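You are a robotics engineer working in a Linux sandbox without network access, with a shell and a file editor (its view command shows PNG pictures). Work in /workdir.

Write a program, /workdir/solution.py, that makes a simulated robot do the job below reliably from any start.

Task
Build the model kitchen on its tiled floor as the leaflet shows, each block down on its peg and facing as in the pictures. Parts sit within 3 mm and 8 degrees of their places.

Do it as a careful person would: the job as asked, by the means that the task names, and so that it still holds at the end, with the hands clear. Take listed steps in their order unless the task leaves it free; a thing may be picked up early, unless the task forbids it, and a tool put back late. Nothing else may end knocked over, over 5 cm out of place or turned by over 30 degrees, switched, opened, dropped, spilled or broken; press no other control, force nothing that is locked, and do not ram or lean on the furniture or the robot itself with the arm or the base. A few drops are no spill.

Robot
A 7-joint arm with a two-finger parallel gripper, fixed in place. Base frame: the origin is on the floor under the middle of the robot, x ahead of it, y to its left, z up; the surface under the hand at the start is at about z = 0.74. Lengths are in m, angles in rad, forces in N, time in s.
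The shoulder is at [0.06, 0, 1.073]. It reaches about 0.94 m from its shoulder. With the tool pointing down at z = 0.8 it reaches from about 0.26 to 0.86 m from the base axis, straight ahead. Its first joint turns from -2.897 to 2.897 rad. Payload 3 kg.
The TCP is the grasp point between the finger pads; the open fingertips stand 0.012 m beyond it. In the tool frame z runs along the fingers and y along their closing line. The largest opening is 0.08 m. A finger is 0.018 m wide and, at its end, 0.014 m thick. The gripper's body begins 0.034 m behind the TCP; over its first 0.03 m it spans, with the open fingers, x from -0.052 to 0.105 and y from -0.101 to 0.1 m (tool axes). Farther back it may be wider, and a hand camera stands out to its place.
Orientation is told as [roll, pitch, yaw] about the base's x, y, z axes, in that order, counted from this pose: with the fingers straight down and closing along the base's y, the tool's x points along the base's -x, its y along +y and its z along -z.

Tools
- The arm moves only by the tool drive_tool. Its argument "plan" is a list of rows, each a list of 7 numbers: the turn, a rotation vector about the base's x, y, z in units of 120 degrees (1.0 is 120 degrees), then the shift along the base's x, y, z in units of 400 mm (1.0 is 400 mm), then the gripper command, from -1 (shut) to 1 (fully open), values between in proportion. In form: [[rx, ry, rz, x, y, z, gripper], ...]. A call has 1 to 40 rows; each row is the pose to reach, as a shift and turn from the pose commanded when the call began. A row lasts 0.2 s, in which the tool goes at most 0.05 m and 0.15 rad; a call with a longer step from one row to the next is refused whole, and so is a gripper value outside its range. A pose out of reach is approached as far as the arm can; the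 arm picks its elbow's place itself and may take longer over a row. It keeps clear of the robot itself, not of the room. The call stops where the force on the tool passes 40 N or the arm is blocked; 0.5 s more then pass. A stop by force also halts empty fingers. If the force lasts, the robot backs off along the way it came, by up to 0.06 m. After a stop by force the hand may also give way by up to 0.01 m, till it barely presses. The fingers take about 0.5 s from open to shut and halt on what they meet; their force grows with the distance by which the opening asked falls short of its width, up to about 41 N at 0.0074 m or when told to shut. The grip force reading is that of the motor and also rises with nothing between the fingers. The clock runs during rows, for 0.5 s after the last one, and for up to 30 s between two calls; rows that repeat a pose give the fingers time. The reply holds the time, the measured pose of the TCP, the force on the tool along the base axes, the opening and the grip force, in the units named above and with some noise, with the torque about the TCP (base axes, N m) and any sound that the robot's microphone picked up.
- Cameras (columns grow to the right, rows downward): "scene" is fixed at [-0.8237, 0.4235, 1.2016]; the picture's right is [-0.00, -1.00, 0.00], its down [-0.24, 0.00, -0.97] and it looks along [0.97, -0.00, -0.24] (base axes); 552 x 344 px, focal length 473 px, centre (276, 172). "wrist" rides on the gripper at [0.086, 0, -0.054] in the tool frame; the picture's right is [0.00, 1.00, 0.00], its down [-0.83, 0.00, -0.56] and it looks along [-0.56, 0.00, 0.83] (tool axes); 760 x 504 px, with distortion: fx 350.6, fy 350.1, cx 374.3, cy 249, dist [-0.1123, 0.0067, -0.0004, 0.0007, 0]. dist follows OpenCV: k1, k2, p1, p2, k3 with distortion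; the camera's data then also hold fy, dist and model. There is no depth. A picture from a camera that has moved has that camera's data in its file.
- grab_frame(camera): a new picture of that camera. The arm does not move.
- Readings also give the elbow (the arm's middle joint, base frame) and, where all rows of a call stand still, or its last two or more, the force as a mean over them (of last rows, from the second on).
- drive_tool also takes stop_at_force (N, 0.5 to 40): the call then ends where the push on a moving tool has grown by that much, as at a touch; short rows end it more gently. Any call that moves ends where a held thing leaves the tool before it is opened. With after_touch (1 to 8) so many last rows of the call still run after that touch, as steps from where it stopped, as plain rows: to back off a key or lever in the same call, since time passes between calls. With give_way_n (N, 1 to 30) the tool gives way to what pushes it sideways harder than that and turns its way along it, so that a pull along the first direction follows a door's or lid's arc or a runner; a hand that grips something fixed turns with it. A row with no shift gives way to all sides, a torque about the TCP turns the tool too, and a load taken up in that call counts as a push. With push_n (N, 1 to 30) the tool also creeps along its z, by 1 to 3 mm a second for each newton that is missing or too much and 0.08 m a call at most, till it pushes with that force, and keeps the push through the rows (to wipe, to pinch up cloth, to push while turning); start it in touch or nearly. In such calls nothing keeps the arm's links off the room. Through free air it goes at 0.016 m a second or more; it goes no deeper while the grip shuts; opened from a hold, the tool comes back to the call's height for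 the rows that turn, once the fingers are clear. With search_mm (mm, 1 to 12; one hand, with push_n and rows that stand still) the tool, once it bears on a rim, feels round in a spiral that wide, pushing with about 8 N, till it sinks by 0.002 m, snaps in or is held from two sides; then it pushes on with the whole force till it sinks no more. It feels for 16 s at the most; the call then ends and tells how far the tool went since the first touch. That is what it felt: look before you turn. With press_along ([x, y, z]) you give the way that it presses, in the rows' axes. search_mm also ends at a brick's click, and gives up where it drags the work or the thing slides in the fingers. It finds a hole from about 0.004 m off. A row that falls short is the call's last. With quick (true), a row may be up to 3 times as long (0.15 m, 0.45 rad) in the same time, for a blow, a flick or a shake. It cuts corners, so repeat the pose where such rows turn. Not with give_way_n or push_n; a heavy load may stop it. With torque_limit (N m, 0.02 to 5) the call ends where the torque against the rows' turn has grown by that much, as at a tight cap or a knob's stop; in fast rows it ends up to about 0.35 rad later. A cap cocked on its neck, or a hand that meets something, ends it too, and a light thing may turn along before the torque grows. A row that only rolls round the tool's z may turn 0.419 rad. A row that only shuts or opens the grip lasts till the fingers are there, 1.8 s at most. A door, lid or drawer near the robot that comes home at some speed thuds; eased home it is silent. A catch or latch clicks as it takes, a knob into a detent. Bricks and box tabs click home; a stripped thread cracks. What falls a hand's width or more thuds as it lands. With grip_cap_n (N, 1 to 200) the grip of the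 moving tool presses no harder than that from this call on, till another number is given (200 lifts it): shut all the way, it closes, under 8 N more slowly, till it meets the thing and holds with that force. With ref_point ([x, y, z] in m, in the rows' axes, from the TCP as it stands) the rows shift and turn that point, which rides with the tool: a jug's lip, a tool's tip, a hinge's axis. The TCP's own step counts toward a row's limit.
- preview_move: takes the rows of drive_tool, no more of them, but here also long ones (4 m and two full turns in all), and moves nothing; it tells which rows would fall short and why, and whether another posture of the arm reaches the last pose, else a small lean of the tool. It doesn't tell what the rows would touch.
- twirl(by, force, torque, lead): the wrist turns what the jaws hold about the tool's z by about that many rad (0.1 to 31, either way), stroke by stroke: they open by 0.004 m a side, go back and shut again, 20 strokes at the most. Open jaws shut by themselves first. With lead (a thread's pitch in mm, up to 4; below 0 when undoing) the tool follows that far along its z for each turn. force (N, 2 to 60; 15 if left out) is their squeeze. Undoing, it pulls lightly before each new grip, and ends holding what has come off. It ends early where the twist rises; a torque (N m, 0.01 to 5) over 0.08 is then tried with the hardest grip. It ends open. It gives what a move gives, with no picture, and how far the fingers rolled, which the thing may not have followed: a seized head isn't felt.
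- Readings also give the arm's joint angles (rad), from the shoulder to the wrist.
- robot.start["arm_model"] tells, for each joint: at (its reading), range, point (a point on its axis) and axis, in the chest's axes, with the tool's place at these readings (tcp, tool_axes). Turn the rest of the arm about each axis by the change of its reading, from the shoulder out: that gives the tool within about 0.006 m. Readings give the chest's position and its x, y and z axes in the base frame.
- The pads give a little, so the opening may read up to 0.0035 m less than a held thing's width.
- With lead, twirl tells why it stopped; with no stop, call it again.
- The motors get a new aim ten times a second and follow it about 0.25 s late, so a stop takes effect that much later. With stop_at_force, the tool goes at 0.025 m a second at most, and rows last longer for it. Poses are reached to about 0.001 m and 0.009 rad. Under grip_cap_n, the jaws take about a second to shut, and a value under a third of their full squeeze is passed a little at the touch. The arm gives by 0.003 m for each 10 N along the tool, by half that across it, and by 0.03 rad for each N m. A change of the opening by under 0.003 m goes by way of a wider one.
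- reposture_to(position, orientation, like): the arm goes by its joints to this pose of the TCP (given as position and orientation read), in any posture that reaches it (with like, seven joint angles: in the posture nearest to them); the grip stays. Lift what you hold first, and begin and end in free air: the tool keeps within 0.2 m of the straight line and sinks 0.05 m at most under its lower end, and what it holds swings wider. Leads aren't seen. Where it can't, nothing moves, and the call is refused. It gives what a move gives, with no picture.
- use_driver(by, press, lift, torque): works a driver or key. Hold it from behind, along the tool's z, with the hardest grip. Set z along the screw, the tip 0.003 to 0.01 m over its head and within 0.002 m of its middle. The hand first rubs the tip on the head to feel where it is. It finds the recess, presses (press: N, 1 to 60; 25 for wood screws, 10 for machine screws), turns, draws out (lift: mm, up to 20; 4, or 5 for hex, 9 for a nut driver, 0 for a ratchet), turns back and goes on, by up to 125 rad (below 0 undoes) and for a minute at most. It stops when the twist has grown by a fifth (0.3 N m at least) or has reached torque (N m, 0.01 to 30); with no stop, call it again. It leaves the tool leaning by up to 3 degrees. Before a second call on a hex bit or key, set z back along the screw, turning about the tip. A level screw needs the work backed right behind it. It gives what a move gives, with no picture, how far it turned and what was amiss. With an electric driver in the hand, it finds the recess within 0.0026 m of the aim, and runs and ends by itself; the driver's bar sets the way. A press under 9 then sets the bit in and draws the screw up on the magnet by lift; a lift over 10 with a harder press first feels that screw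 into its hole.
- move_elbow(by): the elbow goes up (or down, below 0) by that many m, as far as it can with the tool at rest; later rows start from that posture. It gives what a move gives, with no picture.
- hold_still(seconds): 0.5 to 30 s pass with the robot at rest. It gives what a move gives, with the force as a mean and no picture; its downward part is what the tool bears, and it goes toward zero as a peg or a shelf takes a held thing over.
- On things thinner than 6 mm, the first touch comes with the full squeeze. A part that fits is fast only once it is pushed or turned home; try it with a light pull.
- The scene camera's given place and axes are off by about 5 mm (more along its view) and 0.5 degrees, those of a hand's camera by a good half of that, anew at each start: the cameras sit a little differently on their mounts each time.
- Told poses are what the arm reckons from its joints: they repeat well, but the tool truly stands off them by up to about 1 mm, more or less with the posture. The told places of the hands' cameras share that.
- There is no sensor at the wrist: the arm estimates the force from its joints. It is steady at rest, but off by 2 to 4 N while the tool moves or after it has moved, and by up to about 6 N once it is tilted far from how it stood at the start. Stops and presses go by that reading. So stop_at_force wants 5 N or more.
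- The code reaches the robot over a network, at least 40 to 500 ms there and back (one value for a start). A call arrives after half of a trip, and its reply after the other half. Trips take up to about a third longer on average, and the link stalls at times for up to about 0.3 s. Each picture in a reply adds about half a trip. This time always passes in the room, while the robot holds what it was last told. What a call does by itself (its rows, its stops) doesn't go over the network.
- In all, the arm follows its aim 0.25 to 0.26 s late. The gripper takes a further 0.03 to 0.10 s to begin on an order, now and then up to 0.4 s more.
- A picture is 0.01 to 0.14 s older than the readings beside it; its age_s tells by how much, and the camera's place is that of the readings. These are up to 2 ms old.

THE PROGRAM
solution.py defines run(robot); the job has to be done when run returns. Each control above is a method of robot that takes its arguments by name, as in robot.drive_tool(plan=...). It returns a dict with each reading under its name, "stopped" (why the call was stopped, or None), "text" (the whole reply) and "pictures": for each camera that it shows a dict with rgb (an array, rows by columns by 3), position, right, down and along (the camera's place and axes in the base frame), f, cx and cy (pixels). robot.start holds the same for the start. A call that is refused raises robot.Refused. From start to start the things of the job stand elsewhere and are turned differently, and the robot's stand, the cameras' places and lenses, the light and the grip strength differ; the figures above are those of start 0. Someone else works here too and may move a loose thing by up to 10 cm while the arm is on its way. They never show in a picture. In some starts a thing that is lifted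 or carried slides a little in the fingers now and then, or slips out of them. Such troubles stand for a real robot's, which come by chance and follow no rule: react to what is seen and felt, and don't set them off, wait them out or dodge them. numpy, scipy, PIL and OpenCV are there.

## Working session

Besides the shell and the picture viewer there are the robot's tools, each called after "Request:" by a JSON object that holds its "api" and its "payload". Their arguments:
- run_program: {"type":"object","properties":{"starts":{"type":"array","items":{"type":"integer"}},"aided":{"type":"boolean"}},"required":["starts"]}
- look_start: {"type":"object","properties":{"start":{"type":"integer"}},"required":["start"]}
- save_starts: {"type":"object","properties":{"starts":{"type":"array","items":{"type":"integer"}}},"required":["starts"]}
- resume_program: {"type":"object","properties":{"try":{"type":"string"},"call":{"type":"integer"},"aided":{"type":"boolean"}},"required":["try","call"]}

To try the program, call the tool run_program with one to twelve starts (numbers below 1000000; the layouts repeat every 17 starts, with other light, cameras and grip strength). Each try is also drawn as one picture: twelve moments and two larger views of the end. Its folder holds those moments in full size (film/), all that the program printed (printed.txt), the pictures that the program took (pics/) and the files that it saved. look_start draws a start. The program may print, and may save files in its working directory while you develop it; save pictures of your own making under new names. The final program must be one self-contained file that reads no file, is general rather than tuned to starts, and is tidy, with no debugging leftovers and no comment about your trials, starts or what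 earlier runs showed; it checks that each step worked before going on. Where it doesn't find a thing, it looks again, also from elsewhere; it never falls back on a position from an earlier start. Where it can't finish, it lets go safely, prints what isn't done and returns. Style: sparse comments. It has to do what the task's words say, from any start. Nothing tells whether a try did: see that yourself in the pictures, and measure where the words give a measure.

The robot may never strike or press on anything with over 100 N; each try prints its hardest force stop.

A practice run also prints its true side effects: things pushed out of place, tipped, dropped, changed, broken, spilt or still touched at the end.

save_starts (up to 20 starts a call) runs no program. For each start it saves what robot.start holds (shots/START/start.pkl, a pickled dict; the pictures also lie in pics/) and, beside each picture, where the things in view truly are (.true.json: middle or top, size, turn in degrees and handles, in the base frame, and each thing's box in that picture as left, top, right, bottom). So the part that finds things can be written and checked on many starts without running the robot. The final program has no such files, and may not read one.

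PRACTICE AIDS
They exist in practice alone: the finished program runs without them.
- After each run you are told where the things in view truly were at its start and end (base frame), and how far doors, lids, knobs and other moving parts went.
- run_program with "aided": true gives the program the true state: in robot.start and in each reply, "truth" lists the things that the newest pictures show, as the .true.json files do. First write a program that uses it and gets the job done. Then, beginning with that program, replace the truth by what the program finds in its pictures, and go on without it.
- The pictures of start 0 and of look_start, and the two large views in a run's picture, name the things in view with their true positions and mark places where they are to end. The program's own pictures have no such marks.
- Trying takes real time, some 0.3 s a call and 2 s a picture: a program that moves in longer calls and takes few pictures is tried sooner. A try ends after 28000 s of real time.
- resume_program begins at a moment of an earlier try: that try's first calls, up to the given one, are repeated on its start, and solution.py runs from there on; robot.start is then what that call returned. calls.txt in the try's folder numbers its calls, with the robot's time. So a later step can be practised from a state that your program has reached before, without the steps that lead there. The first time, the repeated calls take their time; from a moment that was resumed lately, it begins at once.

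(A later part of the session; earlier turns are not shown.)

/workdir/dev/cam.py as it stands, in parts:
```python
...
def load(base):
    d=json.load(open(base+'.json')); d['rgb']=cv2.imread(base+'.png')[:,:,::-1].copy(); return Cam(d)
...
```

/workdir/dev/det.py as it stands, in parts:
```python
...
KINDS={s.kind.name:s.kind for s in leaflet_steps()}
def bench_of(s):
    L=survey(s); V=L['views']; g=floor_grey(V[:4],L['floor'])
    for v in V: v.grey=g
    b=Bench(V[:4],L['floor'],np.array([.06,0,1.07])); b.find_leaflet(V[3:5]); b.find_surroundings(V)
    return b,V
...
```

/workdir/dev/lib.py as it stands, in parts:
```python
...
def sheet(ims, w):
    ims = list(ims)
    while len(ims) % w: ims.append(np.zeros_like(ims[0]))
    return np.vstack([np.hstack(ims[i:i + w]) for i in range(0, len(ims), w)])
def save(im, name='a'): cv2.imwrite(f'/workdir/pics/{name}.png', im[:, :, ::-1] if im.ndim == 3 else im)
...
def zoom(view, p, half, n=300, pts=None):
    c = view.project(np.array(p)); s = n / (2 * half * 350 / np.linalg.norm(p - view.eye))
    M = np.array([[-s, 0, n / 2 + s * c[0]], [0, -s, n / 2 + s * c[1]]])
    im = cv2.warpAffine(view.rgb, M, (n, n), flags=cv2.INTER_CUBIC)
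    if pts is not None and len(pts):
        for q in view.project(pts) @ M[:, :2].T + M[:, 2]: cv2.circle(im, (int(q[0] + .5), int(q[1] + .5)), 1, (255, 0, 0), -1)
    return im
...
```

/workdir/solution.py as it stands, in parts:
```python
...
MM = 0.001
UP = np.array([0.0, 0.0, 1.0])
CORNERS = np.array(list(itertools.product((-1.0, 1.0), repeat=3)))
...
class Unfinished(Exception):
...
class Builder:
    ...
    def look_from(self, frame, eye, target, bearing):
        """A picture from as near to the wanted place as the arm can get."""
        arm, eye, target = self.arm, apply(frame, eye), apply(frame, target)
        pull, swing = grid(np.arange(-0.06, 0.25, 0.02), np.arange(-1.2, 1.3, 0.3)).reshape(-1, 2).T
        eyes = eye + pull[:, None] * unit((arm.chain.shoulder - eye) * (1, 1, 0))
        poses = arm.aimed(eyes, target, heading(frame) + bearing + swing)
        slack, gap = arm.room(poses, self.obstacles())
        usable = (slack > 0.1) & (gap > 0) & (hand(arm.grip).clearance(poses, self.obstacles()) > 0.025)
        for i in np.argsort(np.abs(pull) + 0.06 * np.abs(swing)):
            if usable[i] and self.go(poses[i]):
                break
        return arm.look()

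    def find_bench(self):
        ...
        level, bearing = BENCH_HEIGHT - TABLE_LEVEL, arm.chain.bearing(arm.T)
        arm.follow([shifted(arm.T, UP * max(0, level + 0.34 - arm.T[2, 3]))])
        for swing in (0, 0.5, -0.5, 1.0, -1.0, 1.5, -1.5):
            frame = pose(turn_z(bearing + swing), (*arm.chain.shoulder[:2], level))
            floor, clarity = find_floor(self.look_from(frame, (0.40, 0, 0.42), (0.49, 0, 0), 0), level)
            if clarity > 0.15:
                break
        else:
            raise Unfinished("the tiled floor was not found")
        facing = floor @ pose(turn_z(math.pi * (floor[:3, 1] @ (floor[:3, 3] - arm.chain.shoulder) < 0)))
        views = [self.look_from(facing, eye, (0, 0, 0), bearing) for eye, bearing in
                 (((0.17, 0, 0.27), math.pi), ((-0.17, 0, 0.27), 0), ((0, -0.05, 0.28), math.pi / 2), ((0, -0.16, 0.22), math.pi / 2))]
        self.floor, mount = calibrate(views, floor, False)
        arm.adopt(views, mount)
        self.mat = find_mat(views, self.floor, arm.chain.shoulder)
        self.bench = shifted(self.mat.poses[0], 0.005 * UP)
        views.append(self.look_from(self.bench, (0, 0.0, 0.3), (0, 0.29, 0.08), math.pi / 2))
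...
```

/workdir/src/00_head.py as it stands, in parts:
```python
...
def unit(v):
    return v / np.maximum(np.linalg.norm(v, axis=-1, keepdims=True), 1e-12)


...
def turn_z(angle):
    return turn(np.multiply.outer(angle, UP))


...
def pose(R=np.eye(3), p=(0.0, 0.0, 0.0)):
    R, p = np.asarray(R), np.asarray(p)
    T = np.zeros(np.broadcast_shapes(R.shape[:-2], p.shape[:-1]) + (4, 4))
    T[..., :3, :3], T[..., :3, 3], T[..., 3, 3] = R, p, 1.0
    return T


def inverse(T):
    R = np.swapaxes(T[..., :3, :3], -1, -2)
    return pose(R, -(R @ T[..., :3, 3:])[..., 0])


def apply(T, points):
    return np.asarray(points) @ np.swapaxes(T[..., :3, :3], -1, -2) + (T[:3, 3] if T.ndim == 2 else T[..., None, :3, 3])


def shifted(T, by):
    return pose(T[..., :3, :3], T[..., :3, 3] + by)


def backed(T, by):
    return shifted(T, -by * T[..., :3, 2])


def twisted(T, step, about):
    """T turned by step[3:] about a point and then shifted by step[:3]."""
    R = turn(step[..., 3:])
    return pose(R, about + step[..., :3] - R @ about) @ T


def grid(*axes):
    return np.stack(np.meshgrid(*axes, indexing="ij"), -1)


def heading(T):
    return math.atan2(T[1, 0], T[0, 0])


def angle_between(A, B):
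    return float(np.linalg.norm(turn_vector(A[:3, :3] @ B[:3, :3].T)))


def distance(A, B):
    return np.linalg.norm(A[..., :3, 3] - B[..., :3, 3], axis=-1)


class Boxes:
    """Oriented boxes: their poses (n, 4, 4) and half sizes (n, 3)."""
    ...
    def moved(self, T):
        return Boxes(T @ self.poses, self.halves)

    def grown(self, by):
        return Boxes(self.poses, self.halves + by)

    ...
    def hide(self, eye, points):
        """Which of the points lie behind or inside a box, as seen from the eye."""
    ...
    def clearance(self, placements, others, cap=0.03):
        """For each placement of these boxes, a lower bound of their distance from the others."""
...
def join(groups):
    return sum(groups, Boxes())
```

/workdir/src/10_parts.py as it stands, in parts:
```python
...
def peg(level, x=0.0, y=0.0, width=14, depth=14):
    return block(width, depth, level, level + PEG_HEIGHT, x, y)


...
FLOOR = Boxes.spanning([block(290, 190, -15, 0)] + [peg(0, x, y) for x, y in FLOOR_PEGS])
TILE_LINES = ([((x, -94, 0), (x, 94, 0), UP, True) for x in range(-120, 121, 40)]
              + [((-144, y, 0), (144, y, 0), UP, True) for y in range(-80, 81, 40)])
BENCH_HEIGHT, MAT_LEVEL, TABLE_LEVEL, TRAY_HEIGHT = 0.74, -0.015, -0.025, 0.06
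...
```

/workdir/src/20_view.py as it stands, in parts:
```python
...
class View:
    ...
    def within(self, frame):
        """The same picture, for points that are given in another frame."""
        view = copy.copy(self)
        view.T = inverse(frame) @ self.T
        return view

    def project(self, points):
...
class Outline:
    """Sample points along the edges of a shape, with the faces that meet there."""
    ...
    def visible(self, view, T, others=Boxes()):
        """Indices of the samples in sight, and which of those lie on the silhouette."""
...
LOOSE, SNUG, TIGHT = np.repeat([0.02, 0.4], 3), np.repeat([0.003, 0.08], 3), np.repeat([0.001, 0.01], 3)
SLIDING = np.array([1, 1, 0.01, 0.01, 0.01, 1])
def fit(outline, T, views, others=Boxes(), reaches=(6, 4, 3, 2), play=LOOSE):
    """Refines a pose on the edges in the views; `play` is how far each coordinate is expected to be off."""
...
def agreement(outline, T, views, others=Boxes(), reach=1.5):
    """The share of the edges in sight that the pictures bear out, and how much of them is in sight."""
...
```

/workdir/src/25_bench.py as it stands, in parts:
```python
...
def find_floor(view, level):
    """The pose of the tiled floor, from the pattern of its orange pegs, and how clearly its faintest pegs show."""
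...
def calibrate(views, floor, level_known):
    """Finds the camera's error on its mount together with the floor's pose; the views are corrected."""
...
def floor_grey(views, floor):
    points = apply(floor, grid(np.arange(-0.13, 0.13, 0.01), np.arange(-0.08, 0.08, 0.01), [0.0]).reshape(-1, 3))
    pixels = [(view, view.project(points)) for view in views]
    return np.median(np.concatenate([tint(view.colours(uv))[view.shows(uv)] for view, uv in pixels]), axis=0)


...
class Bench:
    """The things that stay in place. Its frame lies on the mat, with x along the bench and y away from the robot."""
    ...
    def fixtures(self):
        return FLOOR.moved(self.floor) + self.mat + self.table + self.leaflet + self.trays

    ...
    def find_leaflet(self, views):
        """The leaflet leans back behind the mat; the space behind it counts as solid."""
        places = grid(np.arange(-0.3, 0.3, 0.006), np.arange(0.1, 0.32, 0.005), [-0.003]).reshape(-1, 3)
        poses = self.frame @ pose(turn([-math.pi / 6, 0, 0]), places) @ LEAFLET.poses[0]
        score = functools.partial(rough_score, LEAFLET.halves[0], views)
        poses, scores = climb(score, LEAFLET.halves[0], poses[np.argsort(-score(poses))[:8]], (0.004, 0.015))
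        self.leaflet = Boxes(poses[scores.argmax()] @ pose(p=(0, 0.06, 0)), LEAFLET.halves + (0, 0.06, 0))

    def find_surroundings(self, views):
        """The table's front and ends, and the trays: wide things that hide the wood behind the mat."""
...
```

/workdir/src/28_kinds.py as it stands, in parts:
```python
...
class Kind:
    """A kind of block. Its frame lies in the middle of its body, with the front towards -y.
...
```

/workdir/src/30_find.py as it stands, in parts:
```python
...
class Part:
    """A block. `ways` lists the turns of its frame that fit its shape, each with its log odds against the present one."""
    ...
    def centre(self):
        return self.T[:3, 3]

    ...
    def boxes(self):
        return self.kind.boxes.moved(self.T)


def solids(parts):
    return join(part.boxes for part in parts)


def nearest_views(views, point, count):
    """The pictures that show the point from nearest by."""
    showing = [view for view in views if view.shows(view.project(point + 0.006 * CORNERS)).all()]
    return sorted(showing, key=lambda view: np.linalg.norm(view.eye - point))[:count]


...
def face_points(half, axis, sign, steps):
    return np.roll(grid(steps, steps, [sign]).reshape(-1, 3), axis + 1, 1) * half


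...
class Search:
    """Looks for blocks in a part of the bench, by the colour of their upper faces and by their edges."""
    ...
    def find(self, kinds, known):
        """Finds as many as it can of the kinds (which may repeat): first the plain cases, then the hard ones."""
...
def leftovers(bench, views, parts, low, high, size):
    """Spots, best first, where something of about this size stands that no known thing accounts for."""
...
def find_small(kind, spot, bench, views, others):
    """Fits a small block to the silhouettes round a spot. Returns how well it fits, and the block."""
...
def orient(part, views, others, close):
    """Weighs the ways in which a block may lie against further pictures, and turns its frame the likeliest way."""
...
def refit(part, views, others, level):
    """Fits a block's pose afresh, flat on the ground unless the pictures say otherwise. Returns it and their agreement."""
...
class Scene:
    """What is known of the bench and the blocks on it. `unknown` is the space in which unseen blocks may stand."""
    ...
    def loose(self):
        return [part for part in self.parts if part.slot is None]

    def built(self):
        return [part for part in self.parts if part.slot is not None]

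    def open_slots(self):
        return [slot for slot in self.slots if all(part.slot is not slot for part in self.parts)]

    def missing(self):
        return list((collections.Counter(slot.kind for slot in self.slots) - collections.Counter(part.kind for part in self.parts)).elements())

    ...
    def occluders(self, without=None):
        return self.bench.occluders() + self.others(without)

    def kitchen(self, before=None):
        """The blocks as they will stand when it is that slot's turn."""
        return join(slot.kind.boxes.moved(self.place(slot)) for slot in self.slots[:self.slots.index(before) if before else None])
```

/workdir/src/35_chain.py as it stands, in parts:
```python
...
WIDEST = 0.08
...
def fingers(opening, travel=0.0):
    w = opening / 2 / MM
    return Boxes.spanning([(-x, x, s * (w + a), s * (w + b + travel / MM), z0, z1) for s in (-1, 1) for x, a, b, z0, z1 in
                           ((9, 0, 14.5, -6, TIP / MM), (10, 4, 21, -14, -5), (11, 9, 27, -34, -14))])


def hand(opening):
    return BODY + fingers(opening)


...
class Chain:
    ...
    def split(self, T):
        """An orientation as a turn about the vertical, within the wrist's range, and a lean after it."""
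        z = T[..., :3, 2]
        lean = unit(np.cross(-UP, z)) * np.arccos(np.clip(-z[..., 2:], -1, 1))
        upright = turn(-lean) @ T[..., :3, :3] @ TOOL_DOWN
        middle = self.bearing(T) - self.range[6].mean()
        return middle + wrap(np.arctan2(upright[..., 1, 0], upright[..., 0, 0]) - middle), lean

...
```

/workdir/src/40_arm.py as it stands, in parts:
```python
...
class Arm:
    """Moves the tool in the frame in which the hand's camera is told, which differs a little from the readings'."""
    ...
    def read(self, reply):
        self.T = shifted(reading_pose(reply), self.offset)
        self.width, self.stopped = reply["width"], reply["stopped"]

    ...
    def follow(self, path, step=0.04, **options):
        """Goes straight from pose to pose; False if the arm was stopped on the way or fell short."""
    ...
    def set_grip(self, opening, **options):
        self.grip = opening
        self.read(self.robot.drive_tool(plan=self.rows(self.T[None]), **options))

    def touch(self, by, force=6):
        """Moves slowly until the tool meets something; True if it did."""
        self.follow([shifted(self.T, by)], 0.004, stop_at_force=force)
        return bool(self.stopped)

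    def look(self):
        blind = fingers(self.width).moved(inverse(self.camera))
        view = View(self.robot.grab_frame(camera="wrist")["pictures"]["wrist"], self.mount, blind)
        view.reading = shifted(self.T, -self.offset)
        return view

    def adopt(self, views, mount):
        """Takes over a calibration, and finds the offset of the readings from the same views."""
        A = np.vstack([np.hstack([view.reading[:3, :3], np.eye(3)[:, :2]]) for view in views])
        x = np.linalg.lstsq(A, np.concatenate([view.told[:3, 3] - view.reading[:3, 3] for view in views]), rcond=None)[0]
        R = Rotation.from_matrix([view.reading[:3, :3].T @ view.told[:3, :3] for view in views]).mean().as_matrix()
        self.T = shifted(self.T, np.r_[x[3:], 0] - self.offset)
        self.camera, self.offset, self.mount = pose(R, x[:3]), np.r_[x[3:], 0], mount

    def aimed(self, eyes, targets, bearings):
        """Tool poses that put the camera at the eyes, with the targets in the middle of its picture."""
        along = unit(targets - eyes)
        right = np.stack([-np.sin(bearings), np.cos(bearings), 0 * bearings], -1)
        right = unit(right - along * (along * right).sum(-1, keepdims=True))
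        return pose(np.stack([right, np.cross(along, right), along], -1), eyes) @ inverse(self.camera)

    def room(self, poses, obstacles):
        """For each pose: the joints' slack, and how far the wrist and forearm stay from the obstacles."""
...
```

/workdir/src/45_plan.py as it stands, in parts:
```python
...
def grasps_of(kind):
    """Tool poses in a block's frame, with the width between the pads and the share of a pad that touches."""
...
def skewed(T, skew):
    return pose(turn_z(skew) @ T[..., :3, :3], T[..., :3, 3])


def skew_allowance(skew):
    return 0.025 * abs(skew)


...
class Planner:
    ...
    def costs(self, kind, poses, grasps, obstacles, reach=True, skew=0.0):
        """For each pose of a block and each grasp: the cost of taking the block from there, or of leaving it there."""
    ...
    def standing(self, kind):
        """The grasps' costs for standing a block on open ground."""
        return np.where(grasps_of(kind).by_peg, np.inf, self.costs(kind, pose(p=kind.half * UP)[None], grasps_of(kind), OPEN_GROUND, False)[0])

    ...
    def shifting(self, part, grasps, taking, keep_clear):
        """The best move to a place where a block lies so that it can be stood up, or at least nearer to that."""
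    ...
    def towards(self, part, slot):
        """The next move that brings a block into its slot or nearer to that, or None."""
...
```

```bash
cd /workdir; mkdir -p /tmp/new; cat > /tmp/new/50_scout.py <<'E'


# ---------------------------------------------------------------- looking

WHOLE_BENCH = (-0.72, -0.24), (0.78, 0.42)
SURVEY = (((0.08, 0.02, 0.3), (0.3, 0.08), 1.3), ((0.22, 0.14, 0.35), (0.24, 0.18), 0), ((0.44, 0.14, 0.35), (0.45, 0.18), 0),
          ((0.6, 0.0, 0.33), (0.42, 0.06), -1.2), ((0.44, -0.17, 0.33), (0.46, 0.0), 0), ((0.22, -0.19, 0.33), (0.24, -0.02), 0))
FACES = list(itertools.product(range(3), (-1, 1)))


class Scout:
    """Takes the pictures that keep the scene up to date. `amiss` lists the spots that want a new look."""

    def __init__(self, arm, scene):
        self.arm, self.scene, self.amiss, self.surveys = arm, scene, [], 0

    def keep_high(self, level):
        """Keeps the hand above the tallest block, wherever that may stand."""
        arm = self.arm
        self.scene.unknown = Boxes(pose(p=(0, 0, level)), (2, 2, 0.15))
        lowest = apply(arm.T, hand(arm.grip).corners())[:, 2].min()
        if lowest < level + 0.17:
            arm.follow([shifted(arm.T, (level + 0.17 - lowest) * UP)])
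        arm.grip = WIDEST

    def look_from_any(self, poses):
        """A picture from the first of these poses that the arm can get to, or None."""
        arm, obstacles = self.arm, self.scene.obstacles()
        slack, gap = arm.room(poses, obstacles)
        for T in poses[(slack > 0.1) & (gap > 0) & (hand(WIDEST).clearance(poses, obstacles) > 0.018)][:8]:
            if arm.travel(T, obstacles, WIDEST):
                return arm.look()
        return None

    def look_from(self, frame, eye, target, bearing):
        """A picture from as near to the wanted place as the arm can get."""
        arm, eye, target = self.arm, apply(frame, eye), apply(frame, target)
        pull, swing, rise = grid(np.arange(-0.06, 0.25, 0.02), np.arange(-1.2, 1.3, 0.3), (0, 0.025, 0.05)).reshape(-1, 3).T
        eyes = eye + pull[:, None] * unit((arm.chain.shoulder - eye) * (1, 1, 0)) + rise[:, None] * UP
        poses = arm.aimed(eyes, target, heading(frame) + bearing + swing)
        return self.look_from_any(poses[np.argsort(np.abs(pull) + 0.06 * np.abs(swing) + rise)]) or arm.look()

    def find_bench(self):
        arm, scene = self.arm, self.scene
        level, bearing = BENCH_HEIGHT - TABLE_LEVEL, arm.chain.bearing(arm.T)
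        self.keep_high(level + MAT_LEVEL)
        for swing in (0, -0.5, 0.5, -1.0, 1.0, -1.5, 1.5):
            frame = pose(turn_z(np.clip(bearing + swing, -1.7, 1.7)), (*arm.chain.shoulder[:2], level))
            floor, clarity = find_floor(self.look_from(frame, (0.40, 0, 0.42), (0.49, 0, 0), 0), level)
            if clarity > 0.15:
                break
        else:
            raise Unfinished("the tiled floor was not found")
        facing = floor @ pose(turn_z(math.pi * (floor[:3, 1] @ (floor[:3, 3] - arm.chain.shoulder) < 0)))
        views = [self.look_from(facing, eye, (0, 0, 0), bearing) for eye, bearing in
                 (((0.17, 0, 0.27), math.pi), ((-0.17, 0, 0.27), 0), ((0, -0.05, 0.28), math.pi / 2), ((0, -0.16, 0.24), math.pi / 2))]
        floor, mount = calibrate(views, floor)
        arm.adopt(views, mount, floor_grey(views, floor))
        scene.bench = bench = Bench(views, floor, arm.chain.shoulder)
        views.append(self.look_from(bench.frame, (0, 0.0, 0.3), (0, 0.29, 0.08), math.pi / 2))
        bench.find_leaflet(views[3:])
        views += self.survey()
        bench.find_surroundings(views)
        self.update(views, *WHOLE_BENCH)
        if scene.missing():
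            self.update(self.survey(), *WHOLE_BENCH)

    def survey(self):
        """Pictures of the whole bench, from other places each time."""
        frame = self.scene.bench.frame
        shift = 0.05 * min(self.surveys, 1) * np.array([math.cos(2.4 * self.surveys), math.sin(2.4 * self.surveys), 0])
        self.surveys += 1
        self.keep_high(frame[2, 3])
        views = [self.look_from(frame, shift + (0, 0.08, 0.33), (0, 0.13, 0), math.pi / 2)]
        for side, (eye, target, swing) in itertools.product((-1, 1), SURVEY):
            views.append(self.look_from(frame, shift + np.multiply(eye, (side, 1, 1)), (side * target[0], target[1], 0), math.pi / 2 - side * swing))
        return views

    def recover(self):
        """Looks round the spot where something is amiss, and over the whole bench if a block stays missing."""
        frame, spot = self.scene.bench.frame, self.amiss[-1]
        x, y, _ = apply(inverse(frame), spot)
        self.keep_high(frame[2, 3])
        views = [self.look_from(frame, (x + dx, min(y + dy, 0.16), 0.3), (x, y, 0), math.pi / 2 + swing)
                 for dx, dy, swing in ((-0.16, 0, -1.0), (-0.06, -0.14, 0), (0.06, -0.14, 0), (0.16, 0, 1.0), (0, 0.07, 0))]
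        self.amiss = [other for other in self.amiss if np.linalg.norm(other - spot) > 0.1]
        self.update(views, np.maximum((x - 0.24, y - 0.24), WHOLE_BENCH[0]), np.minimum((x + 0.24, y + 0.24), WHOLE_BENCH[1]))
        if self.scene.missing() and not self.amiss:
            self.update(self.survey(), *WHOLE_BENCH)

    def update(self, views, low, high):
        """Drops the blocks that are no longer where they were, and searches a part of the bench for the missing ones."""
        scene, bench = self.scene, self.scene.bench
        scene.parts = [part for part in scene.parts if not self.absent(part, views)]
        kinds = [kind for kind in scene.missing() if kind not in SMALL]
        found = Search(bench, views, low, high).find(kinds, scene.parts) if kinds else []
        scene.parts += found
        for part in found:
            near = nearest_views(views, part.centre, 8)
            part.T = refit(part, near[:6], scene.occluders(part), bench)[0]
            orient(part, near, scene.occluders(part), close=False)
        for kind in SMALL:
            if kind in scene.missing():
                spots = leftovers(bench, views, scene.parts, low, high, 0.012)
                fits = [find_small(kind, spot, bench, views, scene.occluders()) for spot in spots[:4]]
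                scene.parts += [part for rating, part in sorted(fits, key=lambda pair: -pair[0])[:1] if rating > 0.95]
        scene.unknown = Boxes()

    def absent(self, part, views, held=Boxes()):
        outline, others = part.kind.outline, self.scene.occluders(part) + held
        views = nearest_views(views, part.centre, 3)
        share, amount = agreement(outline, fit(outline, part.T, views, others, (5, 3, 2), 1.5 * TIGHT), views, others)
        return amount > 0.15 * len(outline.points) * len(views) and share < (0.2 if part.slot else 0.3)

    def lose(self, part, why):
        self.scene.parts.remove(part)
        self.amiss.append(part.centre)
        raise Mishap(f"the {part.kind.name} {why}")

    def watch(self, view, spot, held=Boxes()):
        """Checks that the loose blocks round a spot are still where they were."""
        for part in self.scene.loose():
            if np.linalg.norm(part.centre - spot) < 0.16 and self.absent(part, [view], held):
                self.lose(part, "is no longer where it was")

    def track(self, part, view):
        """Refines a block's pose on a close picture."""
        others, bench = self.scene.occluders(part), self.scene.bench
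        if len(part.kind.outline.visible(view, part.T, others)[0]) < 0.1 * len(part.kind.outline.points):
            return
        T, share = refit(part, [view], others, bench)
        if share < 0.4:
            self.lose(part, "is not where it was")
        unmoved = distance(T, part.T) < 0.003 and angle_between(T, part.T) < 0.1
        part.T, part.views = T, part.views[-2:] * int(unmoved) + [view]
        if len(part.views) > 1:
            part.T = refit(part, part.views, others, bench)[0]

    def close_look(self, part, views):
        """A close picture of the faces that may be the block's front and have not been seen well, or None."""
        arm, kind, others = self.arm, part.kind, self.scene.occluders(part)
        normals = np.array([sign * part.T[:3, axis] for axis, sign in FACES])
        points = np.array([apply(part.T, face_points(kind.half, axis, sign, (-0.7, 0, 0.7))) for axis, sign in FACES])

        def quality(eye):
            sight = eye - points.mean(1)
            shown = 1 - others.hide(eye, points.reshape(-1, 3)).reshape(6, -1).mean(1)
            return np.clip(((unit(sight) * normals).sum(1) - 0.22) / 0.3, 0, 1) * shown ** 2 / np.maximum(np.linalg.norm(sight, axis=1), 0.15)

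        fronts = np.array([-(part.T @ Q)[:3, 1] for Q in [np.eye(4)] + part.rivals])
        wanted = np.where((normals @ fronts.T > 0.9).any(1), 1.0, 0.25) / (1 + 0.6 * sum(quality(view.eye) for view in views))
        away, elevation, azimuth = grid((0.15, 0.19, 0.24, 0.3), np.radians((26, 36, 48, 62)), np.arange(16) * math.pi / 8).reshape(-1, 3).T
        eyes = part.centre - away[:, None] * np.column_stack([np.cos(elevation) * np.cos(azimuth), np.cos(elevation) * np.sin(azimuth), -np.sin(elevation)])
        poses = arm.aimed(eyes, part.centre, azimuth)
        gains = np.array([quality(eye) @ wanted for eye in eyes]) * (1 - 0.04 * np.abs(arm.chain.split(poses)[0] - arm.chain.split(arm.T)[0]))
        for view in views:
            gains *= np.minimum(np.linalg.norm(eyes - view.eye, axis=1) / 0.1, 1)
        return self.look_from_any(poses[np.argsort(-gains)][:(gains > 0).sum()])

    def inspect(self, part):
        """Takes close pictures of a block until it is plain how it lies, or no further picture helps."""
        scene, views = self.scene, []
        part.inspections += 1
        while len(views) < 6:
            view = self.close_look(part, views)
            if view is None:
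                break
            views.append(view)
            others = scene.occluders(part)
            if part.kind not in SMALL:
                self.track(part, view)
                orient(part, [view], others, close=True)
            elif len(views) >= 3:
                rating, found = find_small(part.kind, part.centre, scene.bench, views, others)
                if rating < 0.9:
                    self.lose(part, "is not where it was")
                part.T, part.ways, part.views = found.T, found.ways, views[-3:]
                orient(part, views, others, close=True)
                part.T = refit(part, part.views, others, scene.bench)[0]
            if not part.rivals:
                break
        part.inspected = True

    def locate(self, slot, view, hiding):
        """A slot's pose as one picture shows it, by the kitchen round it and by the block below."""
        scene, floor = self.scene, self.scene.bench.floor
        others = hiding + solids(scene.loose())
        outline = Outline(FLOOR + solids(scene.built()).moved(inverse(floor)), 0.003, TILE_LINES)
        outline = outline.near(slot.T[:3, 3] - slot.kind.half * UP, 0.13)
        seen = fit(outline, floor, [view], others, (7, 5, 3, 2), np.repeat([0.0015, 0.005], 3))
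        share, amount = agreement(outline, seen, [view], others)
        if share < 0.25 and amount > 60:
            self.amiss.append(floor[:3, 3])
            raise Mishap("the kitchen is not where it was")
        if slot.on is None:
            return seen @ slot.T
        others += solids(part for part in scene.built() if part.slot is not slot.on)
        below = fit(slot.on.kind.outline, seen @ slot.on.T, [view], others, (3, 2, 2), np.array([3e-4, 3e-4, 1e-4, 1e-3, 1e-3, 0.01]))
        return below @ inverse(slot.on.T) @ slot.T

    def misfit(self, part, slot, view):
        """A block's pose near its slot, how well the picture bears that out, and how far its corners are off."""
        kind, others = part.kind, self.scene.occluders(part)
        place = self.locate(slot, view, part.boxes)
        place = min(place @ kind.likenesses, key=lambda T: angle_between(T, part.T))
        T = fit(kind.outline, place, [view], others, (8, 5, 3, 2), np.repeat([0.0015, 0.03], 3))
        corners = CORNERS * kind.half
        return T, agreement(kind.outline, T, [view], others)[0], np.linalg.norm(apply(T, corners) - apply(place, corners), axis=1).max()

    def check_kitchen(self):
        """Looks over the finished kitchen; True if every block is still in its place."""
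        scene = self.scene
        self.keep_high(scene.bench.frame[2, 3])
        views = [self.look_from(scene.bench.floor, (x, -0.13, 0.27), (0.2 * x, 0.02, 0.05), math.pi / 2 + 4 * x) for x in (-0.13, 0, 0.13)]
        scene.unknown = Boxes()
        for part in scene.built():
            if self.absent(part, views):
                self.lose(part, "has left its place")
        return True
E
cat > /tmp/new/60_job.py <<'E'


# ---------------------------------------------------------------- the job

HOVER, ABOVE_PEG = 0.018, 0.009
IN_HAND = np.array([0.003, 0.0005, 0.003, 0.004, 0.06, 0.004])


class Builder:
    """`held` is the block in the hand, and `hold` its pose in the tool's frame."""

    def __init__(self, robot):
        self.arm, self.scene = Arm(robot), Scene()
        self.scout, self.planner = Scout(self.arm, self.scene), Planner(self.arm, self.scene)
        self.held, self.hold, self.grasp = None, None, None

    def build(self):
        self.scout.find_bench()
        mishaps = 0
        for _ in range(250):
            try:
                if self.held:
                    self.set_down()
                elif self.scout.amiss:
                    self.scout.recover()
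                elif self.scene.open_slots():
                    self.advance(self.scene.open_slots()[0])
                elif self.scout.check_kitchen():
                    return
            except Mishap as mishap:
                print(f"Trying again: {mishap}.")
                mishaps += 1
                if mishaps > 25:
                    break
                self.back_off()
        raise Unfinished("too much went wrong")

    def advance(self, slot):
        """Inspects a block or moves one, whichever is next needed to fill the slot."""
        scene, planner = self.scene, self.planner
        if not any(part.kind is slot.kind for part in scene.loose()):
            if self.scout.surveys > 5:
                raise Unfinished(f"the {slot.kind.name} was not found")
            return self.scout.update(self.scout.survey(), *WHOLE_BENCH)
        move = planner.rescue()
        for part in sorted((part for part in scene.loose() if part.kind is slot.kind), key=lambda part: distance(part.T, scene.place(slot))):
            if not move and not part.inspected:
                return self.scout.inspect(part)
            if not move and part.rivals and part.inspections < 2:
                move = planner.aside(part, part.boxes.grown(0.03))
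            move = move or planner.towards(part, slot)
        if not move:
            raise Unfinished(f"no way was found to bring the {slot.kind.name} to its place")
        if not move.part.inspected:
            return self.scout.inspect(move.part)
        self.take(move.part, move.grasp)
        self.put(move.goal, move.slot)

    def travel(self, target, opening):
        if not self.arm.travel(target, self.scene.obstacles(), opening):
            self.planner.failures.append(target)
            self.check_grip()
            raise Mishap("the arm did not get where it was sent")

    def opening(self, tool, width, obstacles, most):
        """As wide an opening round a block as the things beside it allow."""
        poses = backed(tool, np.array([0, 0.02, 0.04])[:, None])
        openings = np.minimum(width + np.arange(2 * FINGER_TRAVEL, most + MM, 0.002), WIDEST)
        gaps = np.array([fingers(opening).clearance(poses, obstacles).min() for opening in openings])
        return openings[np.flatnonzero(gaps >= np.minimum(gaps[0] - 0.0003, (openings - width) / 2))[-1]]

    def take(self, part, grasp):
        arm, scene = self.arm, self.scene
        planned, widest = skewed(part.T, part.skew) @ grasp.pose, grasp.width + 2 * skew_allowance(part.skew)
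        opening = self.opening(planned, widest, scene.obstacles(part), 0.012 if grasp.by_peg else 0.022)
        self.travel(backed(planned, STAND_OFF), opening)
        view = arm.look()
        self.scout.track(part, view)
        self.scout.watch(view, part.centre)
        tool = skewed(part.T, part.skew) @ grasp.pose
        if distance(tool, planned) > 0.006 or angle_between(tool, planned) > 0.12:
            raise Mishap(f"the {part.kind.name} lies otherwise than it seemed")
        ground = fingers(opening).clearance(tool[None], scene.bench.fixtures())[0]
        tool = shifted(tool, (0.003 if grasp.by_peg else np.clip(0.0012 - ground, 0, 0.002)) * UP)
        arm.follow([backed(tool, STAND_OFF - 0.005)])
        if not (arm.creep(backed(tool, 0.004), 0.004) and arm.creep(tool, 0.002)) or grasp.by_peg and not arm.touch(0.007):
            self.planner.failures.append(tool)
            arm.follow([backed(arm.T, STAND_OFF)], 0.01)
            self.scout.lose(part, "could not be reached")
        arm.set_grip(0.0)
        if not grasp.width - 0.004 < arm.width < widest + 0.002:
            arm.set_grip(opening)
            arm.follow([backed(arm.T, STAND_OFF)], 0.01)
            self.scout.lose(part, "was not gripped")
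        scene.parts.remove(part)
        part.moves, part.views = part.moves + 1, []
        self.held, self.hold, self.grasp = part, inverse(grasp.pose), grasp
        arm.follow([shifted(arm.T, (0.012 if grasp.by_peg else 0.025) * UP)], 0.008)
        self.check_hold(loose=bool(part.skew))

    def check_grip(self):
        arm, part = self.arm, self.held
        if part and arm.width < self.grasp.width - 0.0055:
            self.held, arm.load = None, Boxes()
            self.scout.amiss.append(apply(arm.T, self.hold[:3, 3]))
            raise Mishap(f"the {part.kind.name} slipped out of the fingers")

    def check_hold(self, loose=False):
        """Measures how the block sits in the fingers. Returns the picture."""
        self.check_grip()
        arm, outline, view = self.arm, self.held.kind.outline, self.arm.look()
        views, play = [view.within(view.told @ inverse(arm.camera))], SNUG if loose else IN_HAND

        def refined(T):
            T = fit(outline, T, views, reaches=(12, 8, 5, 3, 2), play=play)
            return agreement(outline, T, views)[0], T

        share, T = refined(self.hold)
        if share < 0.55:
            steps = grid((-0.012, -0.006, 0, 0.006, 0.012), [0], (-0.006, 0, 0.006, 0.012), [0], (-0.4, -0.2, 0, 0.2, 0.4), [0]).reshape(-1, 6)
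            other = max((refined(twisted(self.hold, step, np.zeros(3))) for step in steps), key=lambda pair: pair[0])
            share, T = other if other[0] > share + 0.1 else (share, T)
        self.hold, self.share = T, share
        arm.load = self.held.kind.boxes.moved(T)
        return view

    def hover_pose(self, goal):
        """A tool pose a little above the goal, and aside from it where that gives more room."""
        shape, obstacles, tool = self.arm.shape(), self.scene.obstacles(), goal @ inverse(self.hold)
        offsets = grid((-12, -6, -3, 0, 3, 6, 12), (-24, -12, 0, 12, 24), [0]).reshape(-1, 3) * MM @ goal[:3, :3].T

        def gaps(shifts, cap):
            return shape.clearance(shifted(tool, shifts.reshape(-1, 3)), obstacles, cap).reshape(len(offsets), -1).min(1)

        coming = gaps(offsets[:, None] + np.outer((HOVER, 0.04, 0.08, 0.14), UP), 0.01)
        sliding = gaps(offsets[:, None] * np.array([0.35, 0.7, 1])[:, None] + ABOVE_PEG * UP, 0.003)
        return shifted(tool, offsets[np.argmax(coming + 3 * sliding - 0.15 * np.linalg.norm(offsets, axis=1))] + HOVER * UP)

    def put(self, goal, slot):
        arm, scene, part = self.arm, self.scene, self.held
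        for attempt in range(4):
            if attempt:
                arm.follow([shifted(arm.T, ABOVE_PEG * UP), self.hover_pose(goal)], 0.005)
            else:
                self.travel(self.hover_pose(goal), 0.0)
            view = self.check_hold()
            self.scout.watch(view, goal[:3, 3], arm.load.moved(arm.T))
            if slot:
                places = self.scout.locate(slot, view, arm.load.moved(arm.T)) @ part.kind.likenesses
                goal = min(places, key=lambda T: angle_between(T, goal))
            if self.lower(goal, feel=slot is not None and attempt > 1):
                return self.release(goal, slot)
            self.check_grip()
            if not slot:
                scene.blocked += part.kind.body.moved(goal)
                self.scout.amiss.append(goal[:3, 3])
                break
        self.planner.failures.append(goal @ self.grasp.pose)
        raise Mishap(f"the {part.kind.name} did not go down")

    def lower(self, goal, feel):
        """Lowers the block until it bears; True if it is down where it should be."""
        arm, tool = self.arm, goal @ inverse(self.hold)
        above = shifted(tool, ABOVE_PEG * UP)
        aside = (apply(arm.T, self.hold[:3, 3]) - goal[:3, 3]) * (1, 1, 0)
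        if not (arm.creep(shifted(above, aside), 0.003) and arm.creep(above, 0.003)):
            return False
        arm.settle(above, apply(self.hold, -self.held.kind.half * UP))
        for _ in range(3):
            before = arm.T[2, 3]
            touched = arm.touch(before - tool[2, 3] + 0.005)
            if not touched or arm.T[2, 3] < tool[2, 3] + 0.0012 or arm.T[2, 3] > before - 0.0004:
                break
        if feel and arm.T[2, 3] > tool[2, 3] + 0.0025:
            arm.feel_for_hole()
        self.check_grip()
        return arm.T[2, 3] < tool[2, 3] + 0.0025

    def release(self, goal, slot):
        arm, scene, part = self.arm, self.scene, self.held
        part.T, part.inspected = goal, not part.rivals
        arm.set_grip(self.opening(arm.T, arm.width, scene.obstacles(), 0.012))
        self.held, arm.load = None, Boxes()
        scene.parts.append(part)
        arm.follow([backed(arm.T, 0.01), backed(arm.T, STAND_OFF)], 0.012)
        view = arm.look()
        if slot is None:
            return self.scout.track(part, view)
        scene.parts.remove(part)
        T, share, off = self.scout.misfit(part, slot, view)
        scene.parts.append(part)
        if share < 0.3:
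            self.scout.lose(part, "did not stay in its place")
        if off > 0.004:
            part.T = T
            raise Mishap(f"the {part.kind.name} does not sit right")
        part.T, part.slot = scene.place(slot), slot

    def set_down(self):
        """Puts the block in the hand on any free place."""
        arm, part = self.arm, self.held
        self.check_hold()
        part.T = arm.T @ self.hold
        grasps = np.rec.array([(inverse(self.hold), self.grasp.width, self.grasp.contact, False)], GRASP)
        move = self.planner.shifting(part, grasps, np.zeros(1), self.scene.kitchen())
        if not np.isfinite(move.cost):
            grasps.pose[0] = self.grasp.pose
            move = self.planner.shifting(part, grasps, np.zeros(1), self.scene.kitchen())
        if not np.isfinite(move.cost):
            raise Unfinished(f"no free place was found for the {part.kind.name}")
        self.put(move.goal, None)

    def back_off(self):
        self.arm.creep(shifted(self.arm.T, 0.03 * UP), 0.005)

    def leave(self):
        """Lets go of what is still held, where it bears on something, and takes the hand clear."""
        arm = self.arm
        if self.held:
            arm.touch(0.3)
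            arm.set_grip(min(arm.width + 0.012, WIDEST))
            arm.follow([backed(arm.T, STAND_OFF)], 0.012)
        self.scout.keep_high(BENCH_HEIGHT + 0.06)


def run(robot):
    builder = Builder(robot)
    try:
        builder.build()
        print("The kitchen is built.")
    except (Unfinished, Mishap, robot.Refused) as reason:
        print(f"Stopped: {reason}. Not in place: {', '.join(slot.kind.name for slot in builder.scene.open_slots())}.")
    builder.leave()
E
cat /tmp/bash_jobs.1000/1ff98387de07/stdout
```

```text
17 73s !isl isl>(258,90):6.5/0/0 isl>(189,-69):0.6/15/15 isl>(-180,-79):9.2/16/30 islP:7.7/0/0 isl:4.7/0/0 STUCK scale
18 81s !isl isl>(-589,-69):6.9/0/0 cup>(-249,10):0.6/0/0 lar>(110,170):1.2/30/30 isl>(30,-9):6.5/15/15 islP:5.8/0/0 isl>(300,-19):1.6/4/15 isl:4.6/0/0 STUCK scale
19 63s wid>(-597,30):5.8/15/15 wid>(-597,40):2.9/30/60 fri>(542,-79):4.8/15/15 fri:3.6/30/60 isl>(62,-49):6.5/0/0 islP:6.1/0/0 STUCK island top
20 137s !isl isl>(231,-69):7.2/15/15 hoo>(-388,-79):6.6/0/0 hoo:3.4/60/30 ove>(-118,160):1.3/0/0 cof>(-408,130):2.5/45/45 isl>(241,70):1.0/15/15 isl>(-188,-49):8.7/0/0 islP:8.1/0/0 isl>(401,-69):1.6/0/0 isl:4.8/0/0 tap>(381,20):16.0/0/0 tap>(271,20):16.0/0/0 tap>(321,-69):16.0/0/0 tap>(271,20):16.0/0/0 tap>(321,-69):16.0/0/0 tap>(271,20):16.0/0/0 tap>(321,-69):16.0/0/0 tap>(271,20):16.0/0/0 tap>(321,-69):16.0/0/0 tap>(271,20):16.0/0/0 tap>(321,-69):16.0/0/0 tap>(271,20):16.0/0/0 tap>(321,-69):16.0/0/0 tap>(271,20):16.0/0/0 tap>(321,-69):16.0/0/0 tap>(271,20):16.0/0/0 tap>(321,-69):16.0/0/0 tap>(271,20):16.0/0/0 tap>(321,-69):16.0/0/0 tap>(271,20):16.0/0/0 tap>(321,-69):16.0/0/0
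21 57s !isl isl>(240,-39):5.8/0/0 ove>(-169,170):2.9/27/45 spl>(-349,140):9.7/15/15 spl>(90,-49):5.3/30/60 fri>(540,-89):4.5/0/0 fri:3.2/30/60 lar>(120,170):1.7/7/45 lar>(540,-39)SKEW:7.2/30/30 isl>(30,-9):6.4/15/15 islP:5.7/0/0 isl:4.2/0/0 sca:3.7/0/0
22 39s !isl isl>(-561,-89):7.6/0/0 !sca sca>(178,-79):3.4/0/0 low>(-191,-29):1.3/0/0 cof>(-351,130):1.2/15/15 isl>(28,-9):6.9/0/0 islP:5.6/0/0 isl>(288,70):1.7/1/15 isl:4.6/0/0 tap>(378,-19):4.2/15/15
23 38s low>(357,-80)SKEW:4.5/15/15 isl>(67,-52):7.0/15/15 islP:6.2/0/0 isl>(-302,-34):1.7/2/15 isl:4.6/0/0
24 40s !sca sca>(170,-79):3.1/0/0 !tap tap>(250,-9):4.4/15/15 low>(-189,-39):1.2/15/15 low>(-189,-39):2.6/15/15 ove>(-349,70):6.7/30/30 ove>(-349,70):2.2/30/60 isl>(70,-49):8.1/30/30 islP:6.3/0/0 STUCK island top
25 51s spl>(-599,-70):8.3/0/0 spl:4.7/45/45 ove>(-499,-39):4.7/15/15 ove>(-229,30):3.0/45/45 isl>(30,-9):6.5/15/15 islP:5.8/0/0 STUCK island top
26 62s !isl isl>(-561,60):7.7/0/0 ove>(-91,160):0.8/0/0 low>(-291,160):1.0/0/0 low>(-191,-59):0.8/0/0 spl>(498,-80):9.6/15/15 spl:4.7/45/45 isl>(268,60):1.8/17/30 lar>(338,130):7.5/15/15 lar>(368,129):1.8/30/60 isl>(28,-9):6.1/15/15 islP:5.6/0/0 isl:4.6/0/0
27 39s !isl isl>(-329,-20):6.0/0/0 lar>(99,170):1.5/13/45 isl>(30,-9):6.5/15/15 islP:5.7/0/0 isl>(260,30):1.9/12/30 isl:4.2/0/0 STUCK tap
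28 50s low:4.1/30/30 ove>(-221,80):2.4/15/15 fri>(578,-39):5.1/30/30 fri>(408,20):2.3/30/60 lar>(88,170):1.6/21/60 isl>(28,-9):6.2/15/15 islP:5.6/0/0 isl>(238,120):1.6/15/15 STUCK island top
29 36s !isl isl>(-542,-40):6.7/0/0 low:3.1/45/45 isl>(247,50):0.7/15/15 isl>(27,-9):6.3/15/15 islP:5.5/0/0 isl:4.5/0/0
30 145s !isl isl>(540,-79):6.7/0/0 ove>(-409,-49):3.6/45/45 isl>(30,-9):6.7/15/15 islP:5.8/0/0 isl:4.6/0/0 tap>(370,110):17.1/15/15 tap>(280,60):16.1/0/0 tap>(380,90):16.1/0/0 tap>(270,60):16.1/0/0 tap>(250,170):16.1/0/0 tap>(250,60):16.1/0/0 tap>(350,90):16.1/0/0 tap>(250,50):16.1/0/0 tap>(350,90):16.1/0/0 tap>(250,120):16.1/0/0 tap>(230,30):16.1/0/0 tap>(280,120):16.1/0/0 tap>(240,30):16.1/0/0 tap>(330,90):16.1/0/0 tap>(240,40):16.1/0/0 tap>(330,90):16.1/0/0 tap>(240,50):16.1/0/0 tap>(340,90):16.1/0/0 tap>(250,40):16.1/0/0 tap>(340,90):16.1/0/0 tap>(250,40):16.1/0/0 tap>(340,90):16.1/0/0 tap>(250,40):16.1/0/0 tap>(340,90):16.1/0/0 tap>(250,40):16.1/0/0
31 55s low>(-220,80):1.7/34/30 cup>(-250,80):2.3/45/45 isl>(289,60):0.9/15/15 fri>(-250,110):9.2/45/45 fri>(-230,90):1.6/30/60 isl>(29,-9):6.1/15/15 islP:5.7/0/0 STUCK island top
32 58s !isl isl>(549,-69):9.8/15/15 lar>(-281,100):6.4/30/30 isl>(89,-49):7.6/25/30 islP:6.8/0/0 isl>(299,-19):1.4/0/0 isl:4.6/0/0
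33 176s !isl isl>(-560,-79):6.9/0/0 low>(-200,120):0.7/0/0 hoo>(-220,120):6.2/15/15 hoo>(-190,-29):3.3/30/60 isl>(-180,-79):0.9/15/15 isl>(29,-9):7.0/15/15 islP:5.7/0/0 isl:4.6/0/0 tap>(339,60):16.7/0/0 tap>(339,-49):16.1/0/0 tap>(429,-89):16.1/0/0 tap>(339,-39):16.1/0/0 tap>(269,20):16.1/0/0 tap>(219,-69):16.1/0/0 tap>(289,10):16.1/0/0 tap>(239,-79):16.1/0/0 tap>(289,10):16.1/0/0 tap>(239,-79):16.1/0/0 tap>(289,10):16.1/0/0 tap>(239,-79):16.1/0/0 tap>(289,10):16.1/0/0 tap>(239,-79):16.1/0/0 tap>(289,10):16.1/0/0 tap>(239,-79):16.1/0/0 tap>(289,10):16.1/0/0 tap>(239,-79):16.1/0/0 tap>(289,10):16.1/0/0 tap>(239,-79):16.1/0/0 tap>(289,10):16.1/0/0 tap>(239,-79):16.1/0/0
```

```bash
cd /workdir; cat > /tmp/t.py <<'E'
exec(open('dev/det.py').read().split("if __name__")[0])
for s in (19,24,25,28,31,17,22):
    b,V=bench_of(s); F=[Part(KINDS[n],T) for n,T in pickle.load(open(f'/tmp/ori{s}.pkl','rb'))]
    p=[q for q in F if q.kind is ISLAND_TOP][0]; oth=b.occluders()+solids([q for q in F if q is not p]); vs=nearest_views(V,p.centre,8)
    o=''
    for t in (8,9,10,11,12,13):
        k=Kind('t',(157.5,53,t),WHITE,[peg(t, -50, 4.5), peg(t, 47, -15, 7, 7)])
        T=pose(turn_z(heading(p.T)),(*p.centre[:2],b.level(p.centre[None])[0]+t/2000))
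        T=fit(k.outline,T,vs,oth,(5,3,2,2),SNUG*SLIDING); T2=fit(k.outline,T,vs,oth,(5,3,2,2),SNUG)
        o+=f' | {t}: {agreement(k.outline,T,vs,oth,1.0)[0]:.2f} {agreement(k.outline,T2,vs,oth,1.0)[0]:.2f} dz{(T2[2,3]-T[2,3])*1000:.1f} ti{T2[2,1]:.3f}'
    print(s,o)
g=grasps_of(TAP)
for up in ([1,0,0],[0,1,0],[0,-1,0]):
    R = next(Q for Q in QUARTER_TURNS if Q[2] @ up > 0.5); P=Planner(None,None)
    ly=P.costs(TAP,pose(R,(np.abs(R)@TAP.half)*UP)[None],g,OPEN_GROUND,False)[0]; st=P.standing(TAP)
    print(up,np.isfinite(ly).sum(),np.isfinite(st).sum(),np.isfinite(ly+st).sum(),g.contact[np.isfinite(ly+st)])
E
python3 /tmp/t.py
```

```text
19  | 8: 0.50 0.60 dz1.8 ti0.036 | 9: 0.57 0.64 dz0.5 ti0.040 | 10: 0.61 0.67 dz-0.2 ti0.036 | 11: 0.61 0.67 dz-1.0 ti0.032 | 12: 0.56 0.66 dz-2.0 ti0.032 | 13: 0.52 0.63 dz-3.1 ti0.032
24  | 8: 0.46 0.68 dz3.2 ti0.037 | 9: 0.56 0.73 dz2.0 ti0.039 | 10: 0.67 0.76 dz1.1 ti0.038 | 11: 0.73 0.76 dz0.3 ti0.034 | 12: 0.72 0.74 dz-0.6 ti0.034 | 13: 0.64 0.69 dz-1.7 ti0.035
25  | 8: 0.41 0.63 dz3.2 ti0.034 | 9: 0.49 0.66 dz2.1 ti0.036 | 10: 0.58 0.68 dz1.1 ti0.035 | 11: 0.62 0.68 dz0.3 ti0.031 | 12: 0.62 0.67 dz-0.7 ti0.030 | 13: 0.59 0.63 dz-1.9 ti0.032
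28  | 8: 0.43 0.49 dz3.8 ti-0.042 | 9: 0.45 0.48 dz3.0 ti-0.045 | 10: 0.45 0.47 dz2.1 ti-0.044 | 11: 0.44 0.46 dz1.1 ti-0.039 | 12: 0.44 0.46 dz-0.3 ti-0.035 | 13: 0.44 0.47 dz-1.2 ti-0.036
31  | 8: 0.43 0.70 dz3.7 ti0.033 | 9: 0.51 0.74 dz2.6 ti0.035 | 10: 0.63 0.76 dz1.6 ti0.034 | 11: 0.72 0.76 dz0.6 ti0.031 | 12: 0.73 0.74 dz-0.3 ti0.031 | 13: 0.67 0.71 dz-1.3 ti0.032
17  | 8: 0.49 0.73 dz3.4 ti-0.030 | 9: 0.58 0.72 dz2.3 ti-0.031 | 10: 0.66 0.70 dz1.3 ti-0.032 | 11: 0.68 0.69 dz0.4 ti-0.032 | 12: 0.62 0.66 dz-0.4 ti-0.031 | 13: 0.58 0.62 dz-1.3 ti-0.031
22  | 8: 0.45 0.65 dz2.3 ti0.035 | 9: 0.55 0.68 dz1.2 ti0.038 | 10: 0.62 0.70 dz0.2 ti0.037 | 11: 0.66 0.71 dz-0.6 ti0.034 | 12: 0.64 0.70 dz-1.6 ti0.032 | 13: 0.59 0.66 dz-2.5 ti0.033
[1, 0, 0] 207 186 0 []
[0, 1, 0] 212 186 0 []
[0, -1, 0] 0 186 0 []
```

```bash
cd /workdir; cat > /tmp/t.py <<'E'
exec(open('dev/det.py').read().split("if __name__")[0])
D=[];ims=[]
for s in range(17,34):
    b,V=bench_of(s); F=[Part(KINDS[n],T) for n,T in pickle.load(open(f'/tmp/ori{s}.pkl','rb'))]
    p=[q for q in F if q.kind is ISLAND_TOP][0]; oth=b.occluders()+solids([q for q in F if q is not p]); vs=nearest_views(V,p.centre,8)
    L=inverse(b.frame)@p.T
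    print(s,L[:3,3],'yaw',round(heading(L),2),'normal',L[:3,2],'own',p.T[2,:2])
    if s in(24,25,31,17): 
        for v in vs[:2]:
            c=v.project(p.centre); ims.append(zoom(v,p.centre,.095,480,apply(p.T,p.kind.outline.points[p.kind.outline.visible(v,p.T)[0]][::2])))
save(sheet(ims,4))
E
python3 /tmp/t.py
```

```text
17 [0.0696 0.1402 0.0065] yaw 2.59 normal [-0.0191 -0.0329  0.9993] own [ 0.0008 -0.038 ]
18 [0.0932 0.1379 0.0054] yaw 0.36 normal [ 0.0098 -0.0359  0.9993] own [0.0036 0.037 ]
19 [-0.0748  0.1396  0.0047] yaw -0.08 normal [-0.0057 -0.0388  0.9992] own [0.0025 0.0392]
20 [-0.0799  0.1378  0.0071] yaw 0.17 normal [ 0.0101 -0.0345  0.9994] own [-0.0041  0.0357]
21 [-0.0005  0.1177  0.0058] yaw -0.0 normal [-0.003  -0.0291  0.9996] own [0.0029 0.0291]
22 [-0.0664  0.1357  0.0058] yaw -0.04 normal [ 0.0004 -0.0361  0.9993] own [-0.0018  0.036 ]
23 [-0.0004  0.1177  0.006 ] yaw -0.0 normal [-0.0009 -0.0407  0.9992] own [0.0009 0.0407]
24 [-0.0007  0.1176  0.006 ] yaw -0.0 normal [-0.0004 -0.0396  0.9992] own [0.0004 0.0396]
25 [-0.0011  0.1176  0.0062] yaw -0.0 normal [-0.0004 -0.0349  0.9994] own [0.0003 0.0349]
26 [0.0009 0.1177 0.0062] yaw -0.0 normal [-0.001  -0.034   0.9994] own [0.0009 0.034 ]
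27 [0.0001 0.1176 0.0059] yaw -0.0 normal [ 0.0001 -0.0385  0.9993] own [-0.0002  0.0385]
28 [-0.303   0.1834  0.0009] yaw 0.02 normal [0.001  0.1577 0.9875] own [-0.0045 -0.1577]
29 [0.0021 0.1176 0.0061] yaw -0.0 normal [ 0.0015 -0.0312  0.9995] own [-0.0016  0.0312]
30 [0.0003 0.117  0.0067] yaw -0.0 normal [-0.0001 -0.0417  0.9991] own [0.0001 0.0417]
31 [-0.0749  0.1359  0.0072] yaw 0.09 normal [ 0.0055 -0.0335  0.9994] own [-0.0025  0.0339]
32 [0.0559 0.1473 0.0063] yaw 3.03 normal [-0.0087 -0.0372  0.9993] own [-0.0046 -0.0379]
33 [-0.0346  0.13    0.0056] yaw -0.44 normal [-0.0109 -0.0332  0.9994] own [-0.0044  0.0347]
```

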